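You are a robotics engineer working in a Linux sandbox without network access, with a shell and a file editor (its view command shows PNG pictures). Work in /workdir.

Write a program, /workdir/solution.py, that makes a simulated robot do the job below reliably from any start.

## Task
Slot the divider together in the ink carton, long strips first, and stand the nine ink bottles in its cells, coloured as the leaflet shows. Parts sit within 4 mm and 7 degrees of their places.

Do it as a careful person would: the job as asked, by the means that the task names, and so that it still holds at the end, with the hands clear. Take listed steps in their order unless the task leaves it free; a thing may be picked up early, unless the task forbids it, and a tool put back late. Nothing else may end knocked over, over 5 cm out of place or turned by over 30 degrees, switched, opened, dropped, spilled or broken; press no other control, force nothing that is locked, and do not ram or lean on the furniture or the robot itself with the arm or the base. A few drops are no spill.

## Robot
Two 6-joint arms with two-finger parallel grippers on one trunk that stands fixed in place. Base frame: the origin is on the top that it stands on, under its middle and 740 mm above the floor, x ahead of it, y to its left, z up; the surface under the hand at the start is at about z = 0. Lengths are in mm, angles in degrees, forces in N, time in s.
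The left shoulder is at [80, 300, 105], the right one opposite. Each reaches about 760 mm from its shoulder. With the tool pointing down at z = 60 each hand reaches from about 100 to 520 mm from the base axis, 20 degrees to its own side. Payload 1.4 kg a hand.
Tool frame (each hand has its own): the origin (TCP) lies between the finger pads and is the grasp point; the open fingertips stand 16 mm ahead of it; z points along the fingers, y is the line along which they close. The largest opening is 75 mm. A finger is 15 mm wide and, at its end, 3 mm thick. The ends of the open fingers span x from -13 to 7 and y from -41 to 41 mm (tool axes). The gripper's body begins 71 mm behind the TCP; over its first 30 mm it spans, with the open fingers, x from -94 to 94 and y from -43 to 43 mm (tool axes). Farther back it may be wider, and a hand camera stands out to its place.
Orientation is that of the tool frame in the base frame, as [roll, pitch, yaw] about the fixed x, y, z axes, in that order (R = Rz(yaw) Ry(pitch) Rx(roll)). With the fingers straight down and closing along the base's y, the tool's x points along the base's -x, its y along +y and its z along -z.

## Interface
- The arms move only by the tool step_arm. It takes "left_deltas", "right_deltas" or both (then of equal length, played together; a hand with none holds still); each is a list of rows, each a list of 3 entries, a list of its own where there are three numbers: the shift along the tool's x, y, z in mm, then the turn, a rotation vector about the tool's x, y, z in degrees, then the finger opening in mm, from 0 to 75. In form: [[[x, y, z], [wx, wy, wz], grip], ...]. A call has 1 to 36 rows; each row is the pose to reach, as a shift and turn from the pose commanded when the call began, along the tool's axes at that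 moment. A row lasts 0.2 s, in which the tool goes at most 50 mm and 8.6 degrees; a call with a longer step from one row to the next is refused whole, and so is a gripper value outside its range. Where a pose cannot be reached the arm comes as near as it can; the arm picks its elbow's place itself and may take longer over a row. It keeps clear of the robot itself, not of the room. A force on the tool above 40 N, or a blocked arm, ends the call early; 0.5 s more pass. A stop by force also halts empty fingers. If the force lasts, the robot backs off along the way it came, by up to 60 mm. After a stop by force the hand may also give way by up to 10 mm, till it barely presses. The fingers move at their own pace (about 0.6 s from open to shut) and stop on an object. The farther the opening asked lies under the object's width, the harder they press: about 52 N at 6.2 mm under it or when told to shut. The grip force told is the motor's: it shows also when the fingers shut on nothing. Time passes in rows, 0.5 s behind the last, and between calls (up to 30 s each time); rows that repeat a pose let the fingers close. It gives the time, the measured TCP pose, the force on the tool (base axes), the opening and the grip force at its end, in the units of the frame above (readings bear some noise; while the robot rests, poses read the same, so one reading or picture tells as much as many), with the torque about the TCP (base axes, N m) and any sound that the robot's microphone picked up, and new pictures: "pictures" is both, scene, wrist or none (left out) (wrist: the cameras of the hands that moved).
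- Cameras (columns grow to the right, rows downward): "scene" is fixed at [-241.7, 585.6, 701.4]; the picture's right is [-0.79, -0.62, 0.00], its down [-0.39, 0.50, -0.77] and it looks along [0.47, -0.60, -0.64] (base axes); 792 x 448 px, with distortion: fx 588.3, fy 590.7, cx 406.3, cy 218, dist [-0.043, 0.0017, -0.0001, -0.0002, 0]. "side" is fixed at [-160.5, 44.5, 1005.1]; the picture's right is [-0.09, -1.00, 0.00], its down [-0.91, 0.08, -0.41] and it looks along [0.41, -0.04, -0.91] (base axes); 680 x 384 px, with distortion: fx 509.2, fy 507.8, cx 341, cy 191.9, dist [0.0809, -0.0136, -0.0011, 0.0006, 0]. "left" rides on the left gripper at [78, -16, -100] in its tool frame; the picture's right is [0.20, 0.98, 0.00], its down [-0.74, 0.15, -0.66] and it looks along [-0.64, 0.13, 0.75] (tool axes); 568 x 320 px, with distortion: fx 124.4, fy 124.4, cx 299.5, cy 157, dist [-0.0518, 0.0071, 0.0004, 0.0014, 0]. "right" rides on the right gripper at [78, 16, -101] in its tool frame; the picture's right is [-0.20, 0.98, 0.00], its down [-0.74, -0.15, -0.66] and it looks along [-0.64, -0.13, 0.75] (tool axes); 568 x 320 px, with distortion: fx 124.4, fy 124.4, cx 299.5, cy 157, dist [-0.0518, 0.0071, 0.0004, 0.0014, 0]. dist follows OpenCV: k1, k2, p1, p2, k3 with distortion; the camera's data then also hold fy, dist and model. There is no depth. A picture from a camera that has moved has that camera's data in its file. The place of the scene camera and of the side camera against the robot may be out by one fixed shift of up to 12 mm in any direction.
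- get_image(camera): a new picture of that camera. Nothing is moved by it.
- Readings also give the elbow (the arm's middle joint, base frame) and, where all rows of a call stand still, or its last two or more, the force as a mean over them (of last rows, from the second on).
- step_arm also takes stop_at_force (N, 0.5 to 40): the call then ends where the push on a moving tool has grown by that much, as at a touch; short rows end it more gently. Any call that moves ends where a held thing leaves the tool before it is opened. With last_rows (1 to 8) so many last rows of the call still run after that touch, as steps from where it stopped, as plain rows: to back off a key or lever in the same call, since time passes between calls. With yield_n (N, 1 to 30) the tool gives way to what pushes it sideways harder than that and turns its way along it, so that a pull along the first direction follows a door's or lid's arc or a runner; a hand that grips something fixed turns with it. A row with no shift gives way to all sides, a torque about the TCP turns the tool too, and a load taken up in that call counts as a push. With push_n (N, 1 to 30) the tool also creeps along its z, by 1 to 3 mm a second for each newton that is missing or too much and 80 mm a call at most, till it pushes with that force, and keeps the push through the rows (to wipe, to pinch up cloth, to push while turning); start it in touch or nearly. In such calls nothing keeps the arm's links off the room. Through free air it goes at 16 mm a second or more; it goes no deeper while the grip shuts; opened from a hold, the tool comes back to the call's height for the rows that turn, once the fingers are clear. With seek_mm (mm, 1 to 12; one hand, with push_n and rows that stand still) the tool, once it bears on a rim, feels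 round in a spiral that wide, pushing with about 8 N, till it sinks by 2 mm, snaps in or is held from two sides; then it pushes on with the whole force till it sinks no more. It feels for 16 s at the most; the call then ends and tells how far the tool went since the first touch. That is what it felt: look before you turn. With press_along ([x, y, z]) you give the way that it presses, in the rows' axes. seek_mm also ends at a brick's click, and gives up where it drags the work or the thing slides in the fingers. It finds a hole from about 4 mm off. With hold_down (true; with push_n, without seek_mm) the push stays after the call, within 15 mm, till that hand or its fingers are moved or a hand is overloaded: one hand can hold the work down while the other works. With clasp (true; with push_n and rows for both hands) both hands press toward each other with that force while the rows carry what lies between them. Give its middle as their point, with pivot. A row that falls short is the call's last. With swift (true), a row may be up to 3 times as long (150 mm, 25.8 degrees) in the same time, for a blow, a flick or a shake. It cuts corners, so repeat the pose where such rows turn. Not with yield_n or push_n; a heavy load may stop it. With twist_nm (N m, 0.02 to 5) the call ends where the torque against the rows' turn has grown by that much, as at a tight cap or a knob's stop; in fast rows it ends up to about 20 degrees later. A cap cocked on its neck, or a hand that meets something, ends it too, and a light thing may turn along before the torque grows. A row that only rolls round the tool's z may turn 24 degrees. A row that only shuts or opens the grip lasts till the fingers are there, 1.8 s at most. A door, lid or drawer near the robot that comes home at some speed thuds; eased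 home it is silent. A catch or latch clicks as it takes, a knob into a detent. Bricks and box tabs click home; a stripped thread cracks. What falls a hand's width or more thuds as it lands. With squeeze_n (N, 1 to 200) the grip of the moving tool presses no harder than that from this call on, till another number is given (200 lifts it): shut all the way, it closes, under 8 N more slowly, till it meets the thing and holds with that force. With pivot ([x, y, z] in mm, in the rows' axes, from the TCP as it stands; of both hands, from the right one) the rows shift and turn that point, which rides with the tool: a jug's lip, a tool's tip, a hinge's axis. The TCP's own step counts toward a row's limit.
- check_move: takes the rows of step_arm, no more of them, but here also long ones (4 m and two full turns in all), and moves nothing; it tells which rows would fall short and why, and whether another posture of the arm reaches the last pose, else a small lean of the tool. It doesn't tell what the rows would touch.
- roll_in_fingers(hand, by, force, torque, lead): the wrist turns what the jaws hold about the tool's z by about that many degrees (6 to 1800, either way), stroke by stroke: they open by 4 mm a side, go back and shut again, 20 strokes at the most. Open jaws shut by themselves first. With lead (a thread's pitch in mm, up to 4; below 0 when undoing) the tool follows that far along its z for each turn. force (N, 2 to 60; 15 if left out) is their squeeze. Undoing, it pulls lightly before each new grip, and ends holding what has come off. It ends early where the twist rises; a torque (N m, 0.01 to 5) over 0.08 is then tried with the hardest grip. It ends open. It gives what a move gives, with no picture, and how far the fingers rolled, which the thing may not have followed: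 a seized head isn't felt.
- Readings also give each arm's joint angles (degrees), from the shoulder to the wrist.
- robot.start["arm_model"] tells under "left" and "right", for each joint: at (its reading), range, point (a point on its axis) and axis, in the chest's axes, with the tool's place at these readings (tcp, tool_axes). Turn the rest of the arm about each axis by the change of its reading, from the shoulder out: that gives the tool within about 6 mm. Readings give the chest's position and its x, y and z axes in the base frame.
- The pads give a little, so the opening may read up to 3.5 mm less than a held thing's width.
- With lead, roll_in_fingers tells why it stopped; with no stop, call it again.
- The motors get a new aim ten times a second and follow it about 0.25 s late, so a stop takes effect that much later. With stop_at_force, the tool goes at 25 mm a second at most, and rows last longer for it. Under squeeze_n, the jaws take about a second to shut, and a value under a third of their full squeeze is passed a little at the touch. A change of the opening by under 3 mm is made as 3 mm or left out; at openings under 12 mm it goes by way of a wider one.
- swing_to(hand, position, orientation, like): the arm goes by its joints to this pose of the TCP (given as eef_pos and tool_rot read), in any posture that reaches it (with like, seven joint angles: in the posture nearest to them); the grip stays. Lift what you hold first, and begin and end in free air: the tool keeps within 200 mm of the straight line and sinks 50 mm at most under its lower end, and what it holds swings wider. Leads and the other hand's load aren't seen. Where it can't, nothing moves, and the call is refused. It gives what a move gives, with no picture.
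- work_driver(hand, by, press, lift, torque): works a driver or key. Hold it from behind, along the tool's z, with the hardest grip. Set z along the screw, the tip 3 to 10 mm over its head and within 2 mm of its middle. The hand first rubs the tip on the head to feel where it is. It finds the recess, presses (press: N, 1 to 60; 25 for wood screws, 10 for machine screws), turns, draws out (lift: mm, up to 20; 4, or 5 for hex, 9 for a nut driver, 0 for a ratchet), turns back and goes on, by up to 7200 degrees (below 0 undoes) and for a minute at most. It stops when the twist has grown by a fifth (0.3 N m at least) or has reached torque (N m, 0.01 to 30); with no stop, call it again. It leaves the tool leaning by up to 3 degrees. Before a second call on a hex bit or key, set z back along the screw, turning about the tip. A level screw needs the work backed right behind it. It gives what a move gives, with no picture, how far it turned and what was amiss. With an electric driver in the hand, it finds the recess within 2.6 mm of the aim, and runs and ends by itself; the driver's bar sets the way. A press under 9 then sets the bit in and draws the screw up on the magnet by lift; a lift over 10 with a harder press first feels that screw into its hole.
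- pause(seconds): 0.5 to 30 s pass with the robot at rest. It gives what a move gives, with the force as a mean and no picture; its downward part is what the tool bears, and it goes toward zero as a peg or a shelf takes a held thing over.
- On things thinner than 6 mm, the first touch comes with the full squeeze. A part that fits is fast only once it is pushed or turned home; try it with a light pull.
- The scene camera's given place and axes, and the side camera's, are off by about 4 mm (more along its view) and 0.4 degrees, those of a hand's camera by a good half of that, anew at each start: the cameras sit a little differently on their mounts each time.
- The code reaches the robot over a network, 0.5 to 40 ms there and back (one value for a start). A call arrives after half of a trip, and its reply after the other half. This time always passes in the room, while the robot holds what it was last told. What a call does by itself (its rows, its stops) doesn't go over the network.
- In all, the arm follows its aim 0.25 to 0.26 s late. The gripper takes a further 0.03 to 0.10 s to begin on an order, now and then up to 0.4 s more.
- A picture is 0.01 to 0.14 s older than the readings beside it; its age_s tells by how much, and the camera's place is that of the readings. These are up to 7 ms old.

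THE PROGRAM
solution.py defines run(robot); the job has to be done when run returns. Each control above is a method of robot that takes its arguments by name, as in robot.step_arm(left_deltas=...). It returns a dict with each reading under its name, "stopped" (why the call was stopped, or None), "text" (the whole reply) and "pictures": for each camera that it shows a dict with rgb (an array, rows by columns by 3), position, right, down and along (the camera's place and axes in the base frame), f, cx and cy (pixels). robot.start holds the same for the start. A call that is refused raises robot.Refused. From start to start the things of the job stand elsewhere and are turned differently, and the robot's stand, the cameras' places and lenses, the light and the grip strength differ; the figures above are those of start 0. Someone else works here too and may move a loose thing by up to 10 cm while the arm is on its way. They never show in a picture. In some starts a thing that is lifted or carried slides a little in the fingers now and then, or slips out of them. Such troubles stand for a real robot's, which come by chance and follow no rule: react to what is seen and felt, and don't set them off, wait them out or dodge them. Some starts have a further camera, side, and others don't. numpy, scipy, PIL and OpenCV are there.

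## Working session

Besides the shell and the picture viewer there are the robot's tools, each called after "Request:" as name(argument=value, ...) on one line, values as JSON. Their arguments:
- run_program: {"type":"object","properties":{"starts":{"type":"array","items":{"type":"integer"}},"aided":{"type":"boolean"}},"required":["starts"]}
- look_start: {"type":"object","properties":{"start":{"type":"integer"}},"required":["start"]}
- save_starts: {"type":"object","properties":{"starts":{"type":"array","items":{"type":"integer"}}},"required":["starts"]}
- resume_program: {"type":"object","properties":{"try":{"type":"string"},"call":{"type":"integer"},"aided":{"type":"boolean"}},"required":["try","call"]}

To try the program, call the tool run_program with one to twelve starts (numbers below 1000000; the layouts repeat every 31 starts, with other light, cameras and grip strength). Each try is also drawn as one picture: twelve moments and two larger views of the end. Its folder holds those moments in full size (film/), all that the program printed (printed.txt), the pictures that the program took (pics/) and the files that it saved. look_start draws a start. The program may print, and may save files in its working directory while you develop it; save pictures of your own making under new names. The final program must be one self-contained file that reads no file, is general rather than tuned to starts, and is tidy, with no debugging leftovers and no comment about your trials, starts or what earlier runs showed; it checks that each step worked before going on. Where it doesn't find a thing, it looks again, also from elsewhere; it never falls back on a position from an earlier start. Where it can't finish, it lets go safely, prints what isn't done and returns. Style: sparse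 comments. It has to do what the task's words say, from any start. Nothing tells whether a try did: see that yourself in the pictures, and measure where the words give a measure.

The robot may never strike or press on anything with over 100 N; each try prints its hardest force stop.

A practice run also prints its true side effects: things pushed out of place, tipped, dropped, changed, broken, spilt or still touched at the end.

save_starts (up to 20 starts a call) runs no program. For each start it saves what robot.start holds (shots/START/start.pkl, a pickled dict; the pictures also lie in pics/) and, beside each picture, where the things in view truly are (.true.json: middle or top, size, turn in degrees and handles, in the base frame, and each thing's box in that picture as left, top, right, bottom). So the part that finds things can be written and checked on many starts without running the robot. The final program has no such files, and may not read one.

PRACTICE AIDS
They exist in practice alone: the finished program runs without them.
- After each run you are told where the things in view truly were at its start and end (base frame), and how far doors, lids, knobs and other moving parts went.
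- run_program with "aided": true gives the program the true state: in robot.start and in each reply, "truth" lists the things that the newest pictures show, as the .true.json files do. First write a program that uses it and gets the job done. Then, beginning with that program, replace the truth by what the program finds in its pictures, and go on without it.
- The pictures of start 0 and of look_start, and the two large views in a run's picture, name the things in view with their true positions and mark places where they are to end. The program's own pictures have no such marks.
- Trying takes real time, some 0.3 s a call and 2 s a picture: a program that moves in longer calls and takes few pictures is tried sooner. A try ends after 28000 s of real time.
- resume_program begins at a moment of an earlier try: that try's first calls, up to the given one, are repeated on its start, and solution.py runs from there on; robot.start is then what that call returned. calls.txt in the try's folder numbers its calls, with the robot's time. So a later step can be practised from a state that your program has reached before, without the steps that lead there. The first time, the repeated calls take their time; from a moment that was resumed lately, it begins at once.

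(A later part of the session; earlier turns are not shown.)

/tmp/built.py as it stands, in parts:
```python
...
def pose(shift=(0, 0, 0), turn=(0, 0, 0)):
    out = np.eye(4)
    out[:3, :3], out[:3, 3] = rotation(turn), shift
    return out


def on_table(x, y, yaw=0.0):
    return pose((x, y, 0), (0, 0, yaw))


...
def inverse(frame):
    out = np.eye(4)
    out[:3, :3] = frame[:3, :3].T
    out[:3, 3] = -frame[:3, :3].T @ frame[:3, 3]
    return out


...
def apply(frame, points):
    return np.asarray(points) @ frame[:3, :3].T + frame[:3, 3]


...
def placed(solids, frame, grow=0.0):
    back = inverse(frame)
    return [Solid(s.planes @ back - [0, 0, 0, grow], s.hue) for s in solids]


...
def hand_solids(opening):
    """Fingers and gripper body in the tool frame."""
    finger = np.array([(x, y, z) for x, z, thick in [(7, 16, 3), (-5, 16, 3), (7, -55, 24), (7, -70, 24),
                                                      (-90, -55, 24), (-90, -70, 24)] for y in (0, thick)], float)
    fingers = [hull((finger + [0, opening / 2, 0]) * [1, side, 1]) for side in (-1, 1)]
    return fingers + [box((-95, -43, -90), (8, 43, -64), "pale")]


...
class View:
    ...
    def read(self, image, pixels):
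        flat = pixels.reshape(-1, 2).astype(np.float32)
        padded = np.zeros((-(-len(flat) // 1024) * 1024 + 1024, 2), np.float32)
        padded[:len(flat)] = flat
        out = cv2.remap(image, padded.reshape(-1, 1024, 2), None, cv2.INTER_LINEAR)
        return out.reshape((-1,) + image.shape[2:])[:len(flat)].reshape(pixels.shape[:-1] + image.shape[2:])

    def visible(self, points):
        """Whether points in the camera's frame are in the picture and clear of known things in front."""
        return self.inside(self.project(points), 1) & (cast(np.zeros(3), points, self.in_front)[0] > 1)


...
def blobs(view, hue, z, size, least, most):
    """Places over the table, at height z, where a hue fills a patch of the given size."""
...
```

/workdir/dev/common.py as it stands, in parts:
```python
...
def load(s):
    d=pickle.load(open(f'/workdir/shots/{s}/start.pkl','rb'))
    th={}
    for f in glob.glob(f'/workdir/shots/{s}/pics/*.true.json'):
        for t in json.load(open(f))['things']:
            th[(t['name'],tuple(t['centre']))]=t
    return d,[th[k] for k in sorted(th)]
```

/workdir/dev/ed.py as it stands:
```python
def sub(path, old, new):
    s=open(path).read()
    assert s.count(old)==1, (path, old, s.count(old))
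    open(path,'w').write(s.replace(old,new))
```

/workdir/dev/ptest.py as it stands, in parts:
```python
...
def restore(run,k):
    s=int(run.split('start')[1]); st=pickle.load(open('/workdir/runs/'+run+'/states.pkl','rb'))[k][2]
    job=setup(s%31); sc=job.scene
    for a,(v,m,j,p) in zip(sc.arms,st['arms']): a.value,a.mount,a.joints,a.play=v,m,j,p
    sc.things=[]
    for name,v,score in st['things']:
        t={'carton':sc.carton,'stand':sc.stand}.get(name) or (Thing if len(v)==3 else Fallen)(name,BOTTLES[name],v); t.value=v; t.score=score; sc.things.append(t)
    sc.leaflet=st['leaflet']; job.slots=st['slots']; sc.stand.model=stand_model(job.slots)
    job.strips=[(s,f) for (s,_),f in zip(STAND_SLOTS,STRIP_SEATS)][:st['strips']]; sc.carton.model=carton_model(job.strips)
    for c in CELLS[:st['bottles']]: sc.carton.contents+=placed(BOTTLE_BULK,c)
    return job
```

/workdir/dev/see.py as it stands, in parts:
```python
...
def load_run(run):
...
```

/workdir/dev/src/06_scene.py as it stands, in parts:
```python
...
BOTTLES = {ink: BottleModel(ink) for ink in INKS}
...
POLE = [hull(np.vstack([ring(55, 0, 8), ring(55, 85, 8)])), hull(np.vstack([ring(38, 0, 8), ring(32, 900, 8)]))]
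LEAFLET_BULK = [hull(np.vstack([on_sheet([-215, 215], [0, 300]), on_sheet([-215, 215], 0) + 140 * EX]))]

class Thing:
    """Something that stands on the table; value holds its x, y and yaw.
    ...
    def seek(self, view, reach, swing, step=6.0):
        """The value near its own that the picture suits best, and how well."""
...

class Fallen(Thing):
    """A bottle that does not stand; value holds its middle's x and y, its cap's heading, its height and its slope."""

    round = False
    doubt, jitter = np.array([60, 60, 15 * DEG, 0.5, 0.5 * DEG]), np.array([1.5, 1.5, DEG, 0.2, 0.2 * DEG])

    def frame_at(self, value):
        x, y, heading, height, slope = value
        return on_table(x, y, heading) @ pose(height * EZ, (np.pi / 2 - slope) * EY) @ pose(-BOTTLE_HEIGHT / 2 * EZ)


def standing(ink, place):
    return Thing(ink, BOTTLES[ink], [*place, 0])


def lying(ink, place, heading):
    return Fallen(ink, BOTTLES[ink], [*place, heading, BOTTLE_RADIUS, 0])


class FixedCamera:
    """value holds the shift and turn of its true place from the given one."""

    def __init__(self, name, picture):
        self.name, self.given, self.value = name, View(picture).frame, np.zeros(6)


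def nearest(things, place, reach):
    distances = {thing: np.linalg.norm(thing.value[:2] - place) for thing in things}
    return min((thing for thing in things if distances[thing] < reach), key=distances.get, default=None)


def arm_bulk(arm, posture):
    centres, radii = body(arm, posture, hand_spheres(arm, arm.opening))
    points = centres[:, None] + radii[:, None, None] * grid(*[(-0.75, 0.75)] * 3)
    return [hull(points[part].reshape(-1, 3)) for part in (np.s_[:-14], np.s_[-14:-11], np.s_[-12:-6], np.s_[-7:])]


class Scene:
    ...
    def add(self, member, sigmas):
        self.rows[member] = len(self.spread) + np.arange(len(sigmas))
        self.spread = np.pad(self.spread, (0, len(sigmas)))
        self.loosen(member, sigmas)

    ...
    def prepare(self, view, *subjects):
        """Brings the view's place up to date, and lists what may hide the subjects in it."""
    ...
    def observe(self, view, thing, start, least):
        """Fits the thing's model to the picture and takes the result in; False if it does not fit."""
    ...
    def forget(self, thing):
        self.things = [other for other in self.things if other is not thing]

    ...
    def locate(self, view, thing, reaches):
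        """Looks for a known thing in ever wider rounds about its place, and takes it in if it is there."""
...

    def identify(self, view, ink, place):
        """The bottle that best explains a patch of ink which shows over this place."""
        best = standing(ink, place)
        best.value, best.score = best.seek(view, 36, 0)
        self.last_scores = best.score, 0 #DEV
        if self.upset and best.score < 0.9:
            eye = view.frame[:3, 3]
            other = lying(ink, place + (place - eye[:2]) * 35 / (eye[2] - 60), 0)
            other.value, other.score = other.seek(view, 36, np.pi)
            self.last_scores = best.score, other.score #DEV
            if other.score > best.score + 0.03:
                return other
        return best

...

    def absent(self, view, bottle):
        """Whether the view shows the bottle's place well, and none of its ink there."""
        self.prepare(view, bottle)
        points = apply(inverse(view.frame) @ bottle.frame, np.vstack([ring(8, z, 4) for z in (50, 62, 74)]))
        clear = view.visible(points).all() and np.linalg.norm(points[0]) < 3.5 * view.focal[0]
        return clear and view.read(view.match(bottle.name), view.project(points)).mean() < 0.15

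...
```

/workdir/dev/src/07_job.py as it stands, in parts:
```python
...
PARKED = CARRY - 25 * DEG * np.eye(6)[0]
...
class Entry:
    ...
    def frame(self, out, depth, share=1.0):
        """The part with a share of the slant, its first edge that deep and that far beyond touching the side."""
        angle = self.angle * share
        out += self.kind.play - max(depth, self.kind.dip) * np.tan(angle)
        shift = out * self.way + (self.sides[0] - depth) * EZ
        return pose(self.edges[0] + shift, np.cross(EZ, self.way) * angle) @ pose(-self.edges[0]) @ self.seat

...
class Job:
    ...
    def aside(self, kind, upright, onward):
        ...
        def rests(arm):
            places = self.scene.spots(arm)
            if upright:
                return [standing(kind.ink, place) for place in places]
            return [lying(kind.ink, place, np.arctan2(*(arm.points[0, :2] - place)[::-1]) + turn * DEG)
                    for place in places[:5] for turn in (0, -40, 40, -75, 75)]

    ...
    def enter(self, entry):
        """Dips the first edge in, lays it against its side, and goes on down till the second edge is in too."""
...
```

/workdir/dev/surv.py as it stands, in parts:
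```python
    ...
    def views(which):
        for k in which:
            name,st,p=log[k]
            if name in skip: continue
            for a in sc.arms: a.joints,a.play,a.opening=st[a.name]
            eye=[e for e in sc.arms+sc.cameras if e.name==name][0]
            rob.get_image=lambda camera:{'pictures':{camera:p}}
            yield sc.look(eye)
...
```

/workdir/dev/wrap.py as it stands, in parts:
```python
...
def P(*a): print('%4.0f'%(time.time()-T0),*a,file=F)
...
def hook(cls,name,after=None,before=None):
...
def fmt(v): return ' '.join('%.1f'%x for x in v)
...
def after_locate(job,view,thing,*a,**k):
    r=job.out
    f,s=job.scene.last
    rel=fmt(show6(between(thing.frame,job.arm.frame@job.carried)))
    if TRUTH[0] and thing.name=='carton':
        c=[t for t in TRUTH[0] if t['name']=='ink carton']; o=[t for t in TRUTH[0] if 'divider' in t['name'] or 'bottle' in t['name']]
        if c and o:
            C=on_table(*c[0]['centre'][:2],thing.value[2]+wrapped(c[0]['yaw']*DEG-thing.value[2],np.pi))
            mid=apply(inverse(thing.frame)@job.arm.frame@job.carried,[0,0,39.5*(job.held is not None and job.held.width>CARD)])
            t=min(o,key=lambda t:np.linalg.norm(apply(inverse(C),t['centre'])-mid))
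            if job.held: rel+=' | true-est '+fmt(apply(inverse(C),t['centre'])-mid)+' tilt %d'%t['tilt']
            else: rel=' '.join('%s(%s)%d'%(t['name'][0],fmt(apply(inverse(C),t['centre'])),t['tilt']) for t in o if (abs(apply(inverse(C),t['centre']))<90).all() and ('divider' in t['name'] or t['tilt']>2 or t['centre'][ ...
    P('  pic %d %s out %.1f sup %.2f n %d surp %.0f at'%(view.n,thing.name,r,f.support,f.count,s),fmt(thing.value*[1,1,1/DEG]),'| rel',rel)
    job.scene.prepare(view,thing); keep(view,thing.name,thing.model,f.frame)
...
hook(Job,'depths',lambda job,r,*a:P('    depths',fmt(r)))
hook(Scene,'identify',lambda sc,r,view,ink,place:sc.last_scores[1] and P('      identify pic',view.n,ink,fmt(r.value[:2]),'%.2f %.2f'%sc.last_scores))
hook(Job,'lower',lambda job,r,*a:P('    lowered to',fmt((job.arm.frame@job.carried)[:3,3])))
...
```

View /tmp/m.png

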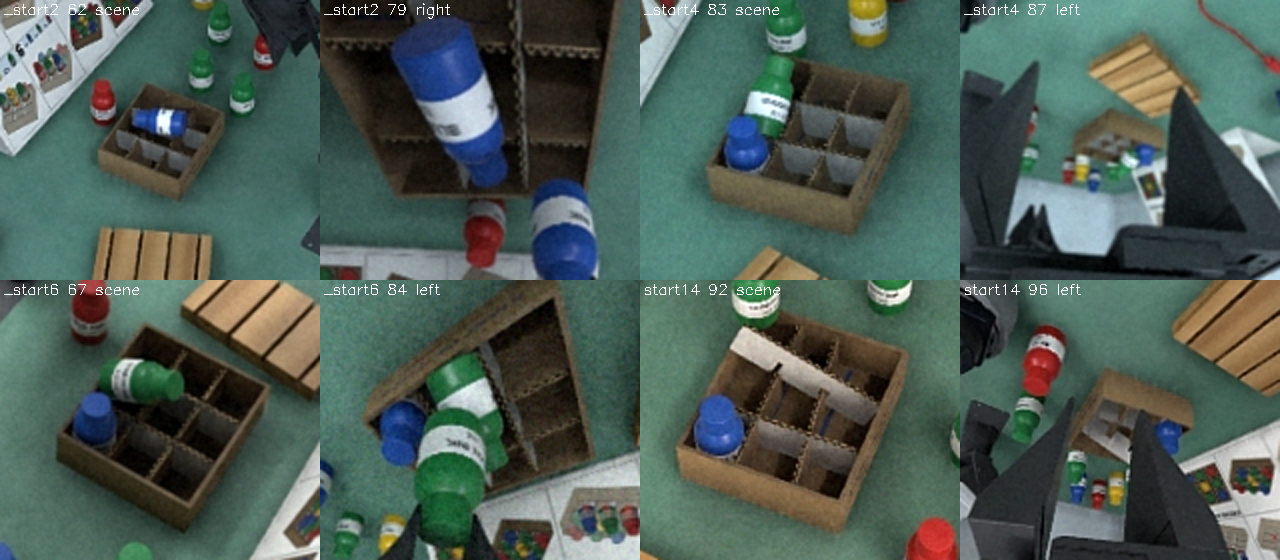

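```bash
cd /workdir/dev; python3 - <<'E'
from ed import sub
p='src/06_scene.py'
s=open(p).read()
i=s.index('class Fallen(Thing)'); j=s.index('def standing(')
s=s[:i]+'''class Fallen(Thing):
    """A bottle that has fallen; value holds its middle's x and y, its cap's heading, its height and its slope."""

    round, jitter = False, np.array([1.5, 1.5, DEG, 0.2, 0.2 * DEG])

    def __init__(self, ink, place, heading=0.0, height=BOTTLE_RADIUS, slope=0.0):
        super().__init__(ink, BOTTLES[ink], [*place, heading, height, slope])
        self.doubt = np.r_[Thing.doubt, (0.5, 0.5 * DEG) if height == BOTTLE_RADIUS else (10, 12 * DEG)]

    def frame_at(self, value):
        x, y, heading, height, slope = value
        return on_table(x, y, heading) @ pose(height * EZ, (np.pi / 2 - slope) * EY) @ pose(-BOTTLE_HEIGHT / 2 * EZ)


'''+s[j:]
i=s.index('def lying('); j=s.index('class FixedCamera')
s=s[:i]+s[j:]
s=s.replace('''LEAFLET_BULK = ''','''# How a bottle may come to rest on or against the carton and the stand: its middle's height, and its slope in degrees.
ATTITUDES = {"carton": [(66, 0), (63, 25), (63, -25), (57, 50), (57, -50), (44, 90), (44, -90), (87, 90), (40, 40), (40, -40)],
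             "stand": [(42, 0), (61, 90), (30, 22), (30, -22)]}
LEAFLET_BULK = ''')
i=s.index('    def identify('); j=s.index('    def absent(')
s=s[:i]+'''    def fallen(self, view, ink, place):
        """The fallen bottle that best explains a patch of ink which shows over this place."""
        eye, options = view.frame[:3, 3], []
        attitudes = [each for thing in (self.carton, self.stand) if self.over(thing, place, 35) for each in ATTITUDES[thing.name]]
        for height, slope in attitudes + [(BOTTLE_RADIUS, 0)]:
            option = Fallen(ink, place + (place - eye[:2]) * (60 - height) / (eye[2] - 60), 0.0, height, slope * DEG)
            option.value, option.score = option.seek(view, 36, np.pi * (abs(slope) < 90))
            if height > 55 or height == 44 or not self.over(self.carton, option.value[:2], 0):
                options.append(option)
        self.last_options = options #DEV
        return max(options, key=lambda option: option.score + 0.03 * (option.value[3] == BOTTLE_RADIUS))

    def spot_bottles(self, view):
        """Finds the bottles in view, and drops those that are plainly no longer there."""
        seen = [bottle for bottle in self.bottles if not bottle.round and self.locate(view, bottle, (0,))]
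        for ink in INKS:
            self.prepare(view)
            for place in blobs(view, ink, 60, 30, 0.4, 10):
                known = [bottle for bottle in self.bottles if bottle.name == ink]
                self.prepare(view, nearest([bottle for bottle in known if bottle not in seen], place, 80))
                point = apply(inverse(view.frame), [(*place, 60)])
                if view.visible(point * 0.9 if self.upset else point).all():
                    seen.append(self.spot_bottle(view, ink, place, known, seen))
        for bottle in self.bottles:
            bottle.votes = min(bottle.votes + (bottle in seen), 2) - 2 * (bottle not in seen and self.absent(view, bottle))
            if bottle.votes <= 0:
                self.forget(bottle)

    def spot_bottle(self, view, ink, place, known, seen):
        found, hidden_by = standing(ink, place), view.in_front
        if not self.over(self.carton, place, 0):
            found.value, found.score = found.seek(view, 36, 0)
        bottle = nearest(known, found.value[:2], 38)
        if bottle and bottle.round and bottle not in seen and found.score > (0.7 if self.upset else 0.55):
            if self.observe(view, bottle, found.value, 0.5):
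                bottle.score = max(bottle.score, found.score)
                return bottle
        sharp = np.linalg.norm(view.frame[:3, 3] - [*place, 60]) < 3.2 * view.focal[0]
        if self.upset and sharp and found.score < 0.88:
            view.in_front = hidden_by
            other = self.fallen(view, ink, place)
            self.last_scores = found.score, other.score #DEV
            if other.score > max(found.score + 0.03, 0.8):
                found, bottle = other, nearest(known, other.value[:2], 38)
        if bottle in seen and bottle or found.score <= max(0.66, bottle.score if bottle else 0):
            return None
        things = self.things
        self.forget(bottle)
        if self.enter(view, found, 0.55):
            return found
        self.things = things
        return None

    @staticmethod
    def over(thing, place, margin):
        half = (CARTON if thing and thing.name == "carton" else STAND)[:2] / 2
        return bool(thing) and (abs(apply(inverse(thing.frame), [*place, 0])[:2]) < half + margin).all()

'''+s[j:]
open(p,'w').write(s)
sub('src/07_job.py','[lying(kind.ink, place,','[Fallen(kind.ink, place,')
sub('ptest.py',"(Thing if len(v)==3 else Fallen)(name,BOTTLES[name],v);","(standing(name,v[:2]) if len(v)==3 else Fallen(name,v[:2],*v[2:]));")
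sub('wrap.py',"fmt(thing.value*[1,1,1/DEG]),'| rel'","fmt(thing.value*[1,1,1/DEG,1,1/DEG][:len(thing.value)]),'| rel'")
sub('wrap.py',"hook(Scene,'identify',lambda sc,r,view,ink,place:sc.last_scores[1] and P('      identify pic',view.n,ink,fmt(r.value[:2]),'%.2f %.2f'%sc.last_scores))",
 "hook(Scene,'fallen',lambda sc,r,view,ink,place:P('      fallen? pic',view.n,ink,fmt(r.value*[1,1,1/DEG,1,1/DEG]),'%.2f'%r.score))")
E
cat > ftest.py <<'E'
from ptest import *
from see import load_run
def prep(sc,v):
    arm={a.name:a for a in sc.arms}.get(v.name)
    cam=type('C',(),{})(); cam.value=np.zeros(6); sc.add(cam,[6.0]*3+[0.7*DEG]*3)
    v.eye=cam; v.place=functools.partial(nudged,v.frame.copy())
    v.hand=placed(hand_solids(75),inverse(arm.mount),2.0) if arm else []; v.room=POLE+[s for a in sc.arms if a is not arm for s in arm_bulk(a,PARKED)]
    return v
def state(run,n):
    S=pickle.load(open('/workdir/runs/'+run+'/states.pkl','rb')); k=min(k for k,s in enumerate(S) if s[0]>=n)
    job=restore(run,k); sc=job.scene
    for t in list(sc.things):
        if not t.round and t.name in INKS: sc.forget(t)
        else: sc.add(t,[2,2,DEG]); t.votes=2
    sc.upset=True
    return job
if __name__=='__main__':
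  for a in sys.argv[1:]:
    run,ns=a.split(':'); views,_=load_run(run)
    for n in map(int,ns.split(',')):
        job=state(run,n); sc=job.scene; v=prep(sc,views[n]); t0=time.time(); log=[]
        f=sc.fallen
        def g(*a):
            r=f(*a); o=sorted(sc.last_options,key=lambda o:-o.score)[:2]; log.append(a[1][0]+' '+' / '.join('%s %.2f'%((x.value*[1,1,1/DEG,1,1/DEG]).round().astype(int),x.score) for x in o)); return r
        sc.fallen=g; sc.locate(v,sc.carton,(60,)); sc.spot_bottles(v)
        print(run,n,v.name,'%.0fs'%(time.time()-t0),'TRUE',[(t['name'][0],t['centre'],t['tilt']) for t in v.truth if 'bottle' in t['name'] and (t['tilt']>5 or t['centre'][2]>50)])
        for l in log: print('     ',l)
        print('   =>',[(b.name,(b.value*[1,1,1/DEG,1,1/DEG]).round()) for b in sc.bottles if not b.round],'carton',sc.carton.value[:2].round(),[t['centre'] for t in v.truth if t['name']=='ink carton'])
E
(python3 ftest.py 019_start2:62,89,217 019_start4:83 > /tmp/a.txt 2>&1 &  python3 ftest.py 019_start6:67,69,71 019_start14:92,97,98 > /tmp/b.txt 2>&1; wait); cat /tmp/a.txt /tmp/b.txt
```

```text
019_start2 62 scene 11s TRUE [('b', [380.0, -249.0, 62.0], 97)]
      r [377 131 -54  20   0] 0.61
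      b [496  94 -84  20   0] 0.71
      b [ 379 -249   26   66    0] 0.89 / [ 357 -266  127   57   50] 0.85
      b [ 758  278 -150   20    0] 0.65
      y [ 556  610 -100   20    0] 0.63
      y [371 571 -41  20   0] 0.63
   => [('blue', array([ 385., -258.,   20.,   55.,   -4.]))] carton [ 372. -247.] [[373.0, -244.0, 25.0]]
019_start2 89 scene 17s TRUE [('b', [380.0, -249.0, 62.0], 97)]
      r [374 131 -43  20   0] 0.61
      b [ 413 -189    0   44   90] 0.80 / [ 418 -180  -26   57  -50] 0.79
      b [496  94 -84  20   0] 0.70
      b [ 380 -249   24   66    0] 0.88 / [ 357 -266  127   57   50] 0.85
      b [ 758  279 -150   20    0] 0.65
      y [ 556  610 -100   20    0] 0.63
      y [371 569 -36  20   0] 0.64
   => [('blue', array([ 413., -187.,   -0.,   45.,   92.])), ('blue', array([ 384., -256.,   19.,   56.,   -4.]))] carton [ 373. -246.] [[374.0, -244.0, 25.0]]
019_start2 217 left 2s TRUE [('g', [310.0, -397.0, 19.0], 92), ('b', [390.0, -358.0, 65.0], 91)]
      b [413 230 158  20   0] 0.61
   => [] carton [ 408. -325.] [[409.0, -325.0, 25.0]]
019_start4 83 scene 26s TRUE [('g', [407.0, -250.0, 60.0], 57)]
      r [364  98  18  20   0] 0.53
      r [ 664 -503 -129   20    0] 0.44
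      g [ 401 -275  -54   57  -50] 0.82 / [ 395 -262  -96   57   50] 0.81
      g [ 118 -502  -29   20    0] 0.52
      g [ 205 -449  102   20    0] 0.61
      b [ 387 -187  -66   57  -50] 0.86 / [ 393 -186  128   63   25] 0.80
      b [492  89 -84  20   0] 0.70
      b [529  59  -8  20   0] 0.71
      b [555  84 -84  20   0] 0.72
      b [ 461 -550  -60   20    0] 0.61
      y [ 351 -418  -60   20    0] 0.59
   => [('blue', array([ 397., -196.,  -59.,   50.,  -42.]))] carton [ 349. -243.] [[360.0, -238.0, 25.0]]
019_start6 67 scene 16s TRUE [('g', [283.0, 189.0, 64.0], 59)]
      r [307 535  88  20   0] 0.52
      g [284 191  -5  63  25] 0.85 / [283 196 -62  57  50] 0.81
      b [419 477  -6  20   0] 0.74
      b [267 135 112  57 -50] 0.85 / [272 120   0  44 -90] 0.82
      b [308 675 -92  20   0] 0.57
   => [('green', array([286., 184.,  -3.,  70.,  33.])), ('blue', array([265., 133., 115.,  48., -54.]))] carton [314. 182.] [[313.0, 183.0, 25.0]]
019_start6 69 right 0s TRUE [('g', [283.0, 189.0, 64.0], 59)]
   => [] carton [315. 182.] [[313.0, 183.0, 25.0]]
019_start6 71 left 29s TRUE [('g', [283.0, 189.0, 64.0], 59)]
      g [284 189   0  63  25] 0.87 / [298 188   4  57  50] 0.86
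      g [283 189   0  63  25] 0.84 / [289 188   7  57  50] 0.73
      g [360  28   0  44  90] 0.74 / [309  57   0  87  90] 0.70
      b [261 131 -26  57 -50] 0.87 / [265 131   0  44  90] 0.85
      b [ 320 -103  148   20    0] 0.67
      b [269 -42 -70  20   0] 0.59
   => [('green', array([287., 189.,  -1.,  61.,  30.])), ('blue', array([268., 128., -29.,  54., -51.]))] carton [314. 183.] [[313.0, 183.0, 25.0]]
019_start14 92 scene 18s TRUE [('g', [333.0, -129.0, 90.0], 0)]
      r [ 575 -174 -130   20    0] 0.49
      g [ 393 -212  -50   20    0] 0.75
      g [ 358 -163  124   57   50] 0.86 / [ 374 -185  -50   63   25] 0.79
      b [304 -18 -58  57 -50] 0.87 / [302 -13   0  44  90] 0.85
      b [ 335 -389  113   20    0] 0.64
   => [('blue', array([306., -17., -49.,  48., -56.]))] carton [265. -75.] [[256.0, -69.0, 25.0]]
019_start14 97 right 22s TRUE [('g', [333.0, -129.0, 90.0], 0)]
      g [ 398  -84 -150   40   40] 0.70 / [ 401 -105   26   40  -40] 0.68
      g [113 -89 -60  20   0] 0.69
      g [ 363 -123    0   44  -90] 0.68 / [ 369 -118   34   57  -50] 0.68
      b [293 -28  52  57 -50] 0.84 / [301 -13  54  63 -25] 0.84
   => [('blue', array([318.,   6.,  59.,  42., -45.]))] carton [265. -75.] [[256.0, -69.0, 25.0]]
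019_start14 98 right 11s TRUE [('g', [333.0, -129.0, 90.0], 0)]
      g [ 472  -80 -112   20    0] 0.73
      g [ 370 -127   16   57   50] 0.76 / [ 331 -140    0   87   90] 0.75
      g [ 313 -251  -11   20    0] 0.53
      y [ 372 -303  168   20    0] 0.61
   => [] carton [265. -75.] [[256.0, -69.0, 25.0]]
```

```bash
cd /workdir/dev; wc -l src/*; cat src/01_geom.py src/02_models.py
```

```text
  128 src/01_geom.py
  130 src/02_models.py
  354 src/03_vision.py
  186 src/04_arm.py
  109 src/05_plan.py
  333 src/06_scene.py
  504 src/07_job.py
 1744 total
"""Builds the divider in the ink carton and stands the nine bottles in it as the leaflet shows.

The fixed cameras give rough places. Every grasp and every insertion is then steered by fitting
models of the parts to the hand camera's picture. Units are mm and radians.
"""
import contextlib
import functools
import itertools
from collections import Counter, namedtuple

import cv2
import numpy as np
from scipy.ndimage import distance_transform_edt, gaussian_filter1d, maximum_filter
from scipy.spatial import ConvexHull
from scipy.spatial.transform import Rotation

DEG = np.pi / 180
EX, EY, EZ = np.eye(3)

CARTON = np.array([163.0, 145.0, 50.0])
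CARD = 4.0
CELL_PITCH = np.array([53.0, 47.0])
STRIP_LENGTH = {"long": 153.0, "short": 135.0}
STRIP_HEIGHT, FLUTE_PITCH = 42.0, 7.7
STAND = np.array([100.0, 170.0, 22.0])
STAND_SLOTS = [("long", -66.0), ("long", -22.0), ("short", 22.0), ("short", 66.0)]
SLOT_FLOOR = 12.0
BOTTLE_RADIUS, BOTTLE_HEIGHT, CAP_RADIUS = 20.0, 79.0, 14.0
LABEL = (17.5, 40.5)
SHEET = np.array([420.0, 297.0])
SHEET_LEAN = 27 * DEG
INKS = ("red", "green", "blue", "yellow")


class Failed(Exception):
    """A step did not work."""


# ---------------------------------------------------------------- geometry

def rotation(vector):
    return cv2.Rodrigues(np.asarray(vector, float))[0]


def rotvec(matrix):
    return Rotation.from_matrix(matrix).as_rotvec()


def pose(shift=(0, 0, 0), turn=(0, 0, 0)):
    out = np.eye(4)
    out[:3, :3], out[:3, 3] = rotation(turn), shift
    return out


def on_table(x, y, yaw=0.0):
    return pose((x, y, 0), (0, 0, yaw))


def nudged(frame, twist):
    return frame @ pose(twist[:3], twist[3:])


def between(frame, other):
    """The shift and turn, in the first frame's axes, that lead to the other frame."""
    step = inverse(frame) @ other
    return np.r_[step[:3, 3], rotvec(step[:3, :3])]


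def inverse(frame):
    out = np.eye(4)
    out[:3, :3] = frame[:3, :3].T
    out[:3, 3] = -frame[:3, :3].T @ frame[:3, 3]
    return out


def limits(shift, turn):
    return np.r_[np.broadcast_to(shift, 3), np.broadcast_to(turn, 3) * DEG]


def apply(frame, points):
    return np.asarray(points) @ frame[:3, :3].T + frame[:3, 3]


def unit(vectors):
    return vectors / np.maximum(np.linalg.norm(vectors, axis=-1, keepdims=True), 1e-9)


def wrapped(angle, period=2 * np.pi):
    return (angle + period / 2) % period - period / 2


def grid(*axes):
    return np.stack(np.meshgrid(*axes, indexing="ij"), -1).reshape(-1, len(axes))


# A convex solid is a set of planes (n, d) with n.p + d <= 0 inside.
Solid = namedtuple("Solid", "planes hue")


def hull(points, hue="pale"):
    planes = ConvexHull(np.asarray(points, float)).equations
    return Solid(planes[np.unique(planes.round(5), axis=0, return_index=True)[1]], hue)


def box(low, high, hue="card"):
    normals = np.vstack([np.eye(3), -np.eye(3)])
    return Solid(np.c_[normals, np.r_[-np.asarray(high, float), low]], hue)


def placed(solids, frame, grow=0.0):
    back = inverse(frame)
    return [Solid(s.planes @ back - [0, 0, 0, grow], s.hue) for s in solids]


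def cast(eye, rays, solids):
    """First hit of each ray: its length in rays, the solid (-1 for none) and that solid's face."""
    shape, rays = rays.shape[:-1], rays.reshape(-1, 3)
    length, which, face = np.full(len(rays), np.inf), np.full(len(rays), -1), np.full(len(rays), -1)
    for i, solid in enumerate(solids):
        slope = rays @ solid.planes[:, :3].T
        slope[slope == 0] = 1e-12
        cross = -(solid.planes[:, :3] @ eye + solid.planes[:, 3]) / slope
        entries = np.where(slope < 0, cross, -np.inf)
        enter = entries.max(1)
        hit = (enter < np.where(slope > 0, cross, np.inf).min(1)) & (enter > 0) & (enter < length)
        length[hit], which[hit], face[hit] = enter[hit], i, entries.argmax(1)[hit]
    return length.reshape(shape), which.reshape(shape), face.reshape(shape)


# ---------------------------------------------------------------- models of the things

OUTLINE, BRINK, FLUTES, STRIPE = range(4)
FINGER_LINES = [((7.7, 1.2, 13), (7.7, 5.8, -12)), ((7.7, 7.6, -18), (7.7, 18.9, -45)), ((-60, 3.3, -40), (-8, 0, 13))]
Edges = namedtuple("Edges", "points tangents spans kinds owners")


class Model:
    """Solids, and the lines on them that show in a picture."""

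    def __init__(self):
        self.solids, self.lines = [], []

    def add_box(self, low, high, hue="card", axes=(), frame=np.eye(4), trim=3.0):
        low, high = np.array(low, float), np.array(high, float)
        self.solids += placed([box(low, high, hue)], frame)
        for axis in axes:
            for corner in itertools.product(*[(low[k],) if k == axis else (low[k], high[k]) for k in range(3)]):
                end = np.array(corner)
                end[axis] = high[axis]
                self.add_line(apply(frame, corner), apply(frame, end), OUTLINE, trim)

    def add_line(self, start, end, kind, trim):
        length = np.linalg.norm(end - start)
        trim = min(trim, length / 2)
        count = int((length - 2 * trim) / 4.5) + 1
        for along in np.linspace(trim, length - trim, count):
            tangent = (end - start) / length
            self.lines.append((start + along * tangent, tangent, trim, kind, len(self.solids) - 1))

    def add_strip(self, size, frame):
        half = np.array([STRIP_LENGTH[size], CARD, STRIP_HEIGHT]) / 2
        if size == "long":
            self.add_box(-half, half, "card", (0, 2), frame, trim=6.0)
        else:
            self.add_box(-half, half - 0.2 * EZ, "pale", (0, 2), frame, trim=6.0)
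            self.add_box(half * [-1, -1, 1] - 0.2 * EZ, half, "card", (), frame)
        self.add_line(apply(frame, half * [-1, 0, 1]), apply(frame, half * [1, 0, 1]), FLUTES, 10.0)

    def edges(self, eye):
        return Edges(*map(np.array, zip(*self.lines)))


def carton_model(strips=()):
    """The carton with the given (size, frame) strips in it; x is its long way."""
    model = Model()
    x, y, z = CARTON * [0.5, 0.5, 1]
    for turn, (reach, width) in enumerate([(x, y), (y, x)] * 2):
        side = pose(turn=turn * 90 * DEG * EZ)
        model.add_box((reach - CARD, -width, 0), (reach, width, z), axes=(1,), frame=side, trim=5.0)
        model.add_line(*apply(side, [(reach - CARD - 0.3, s * (width - CARD), z) for s in (-1, 1)]), BRINK, 5.0)
    model.add_box((1 - x, 1 - y, 0), (x - 1, y - 1, CARD))
    for line in CELL_PITCH[1] * np.array([-0.5, 0.5]):
        model.add_line(np.array([8 - x, line, CARD + 0.9]), np.array([x - 8, line, CARD + 0.9]), STRIPE, 5.0)
    model.solids += [solid for size, frame in strips for solid in placed(strip_model(size).solids, frame)]
    return model


def slot_frame(slot):
    return pose((0, STAND_SLOTS[slot][1], SLOT_FLOOR + STRIP_HEIGHT / 2))


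def stand_model(slots):
    model = Model()
    model.add_box(STAND * [-0.5, -0.5, 0], STAND * [0.5, 0.5, 1], axes=(0, 1))
    for slot in slots:
        model.add_strip(STAND_SLOTS[slot][0], slot_frame(slot))
    return model


def strip_model(size):
    model = Model()
    model.add_strip(size, np.eye(4))
    return model


def ring(radius, z, count=16):
    angles = np.arange(count) * 2 * np.pi / count
    return np.c_[radius * np.cos(angles), radius * np.sin(angles), np.full(count, z)]


class BottleModel:
    """An ink bottle; its origin is the middle of its foot."""

    SHOULDER = [(20.0, 44.0), (19.3, 49.5), (17.3, 55.0), (14.0, 60.0)]
    # Rims as (radius, height, solid, half the arc in degrees), sides as (radius, height, slope, solid).
    RIMS = [(19.7, 0.5, 0, 75), (19.85, LABEL[0], 1, 66), (19.85, LABEL[1], 1, 75), (13.2, BOTTLE_HEIGHT, 3, 180)]
    SIDES = ([(20.0, z, 0.0, 0) for z in (3, 7, 11, 15)] + [(13.5, z, 0.0, 3) for z in (65, 69, 73, 77)]
             + [(19.9, 42.5, 0.0, 2), (19.7, 46.5, 0.12, 2), (19.2, 49.5, 0.24, 2), (18.4, 52, 0.36, 2)])

    def __init__(self, ink):
        r = BOTTLE_RADIUS
        self.solids = [hull(np.vstack([ring(*step) for step in steps]), hue) for steps, hue in [
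            ([(r, 0), (r, LABEL[0])], ink),
            ([(r, LABEL[0]), (r, LABEL[1])], "pale"),
            ([(r, LABEL[1])] + self.SHOULDER, ink),
            ([(CAP_RADIUS, 60), (CAP_RADIUS, BOTTLE_HEIGHT)], ink)]]

    def edges(self, eye):
        lines = []
        facing = np.arctan2(eye[1], eye[0])
        for radius, z, owner, reach in self.RIMS:
            for a in facing + np.linspace(-reach, reach, 15) * DEG + np.pi * (eye[2] < z < 1):
                out = np.array([np.cos(a), np.sin(a), 0])
                lines.append((radius * out + z * EZ, np.cross(EZ, out), 1.5, OUTLINE, owner))
        for radius, z, slope, owner in self.SIDES:
            cosine = (radius - slope * (eye[2] - z)) / max(np.hypot(eye[0], eye[1]), 1.0)
            if abs(cosine) < 0.9:
                for a in facing + np.array([-1, 1]) * np.arccos(cosine):
                    out = np.array([np.cos(a), np.sin(a), 0])
                    lines.append((radius * out + z * EZ, unit(EZ - slope * out), 1.5, OUTLINE, owner))
        return Edges(*map(np.array, zip(*lines)))


def hand_solids(opening):
    """Fingers and gripper body in the tool frame."""
    finger = np.array([(x, y, z) for x, z, thick in [(7, 16, 3), (-5, 16, 3), (7, -55, 24), (7, -70, 24),
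                                                      (-90, -55, 24), (-90, -70, 24)] for y in (0, thick)], float)
    fingers = [hull((finger + [0, opening / 2, 0]) * [1, side, 1]) for side in (-1, 1)]
    return fingers + [box((-95, -43, -90), (8, 43, -64), "pale")]


def finger_model(opening):
    """The fingers' outlines as the hand's own camera sees them, in the tool frame."""
    model = Model()
    for side in (-1, 1):
        for line in FINGER_LINES:
            model.add_line(*((np.array(line) + [0, opening / 2, 0]) * [1, side, 1])[::-side], BRINK, 2.0)
    return model
```

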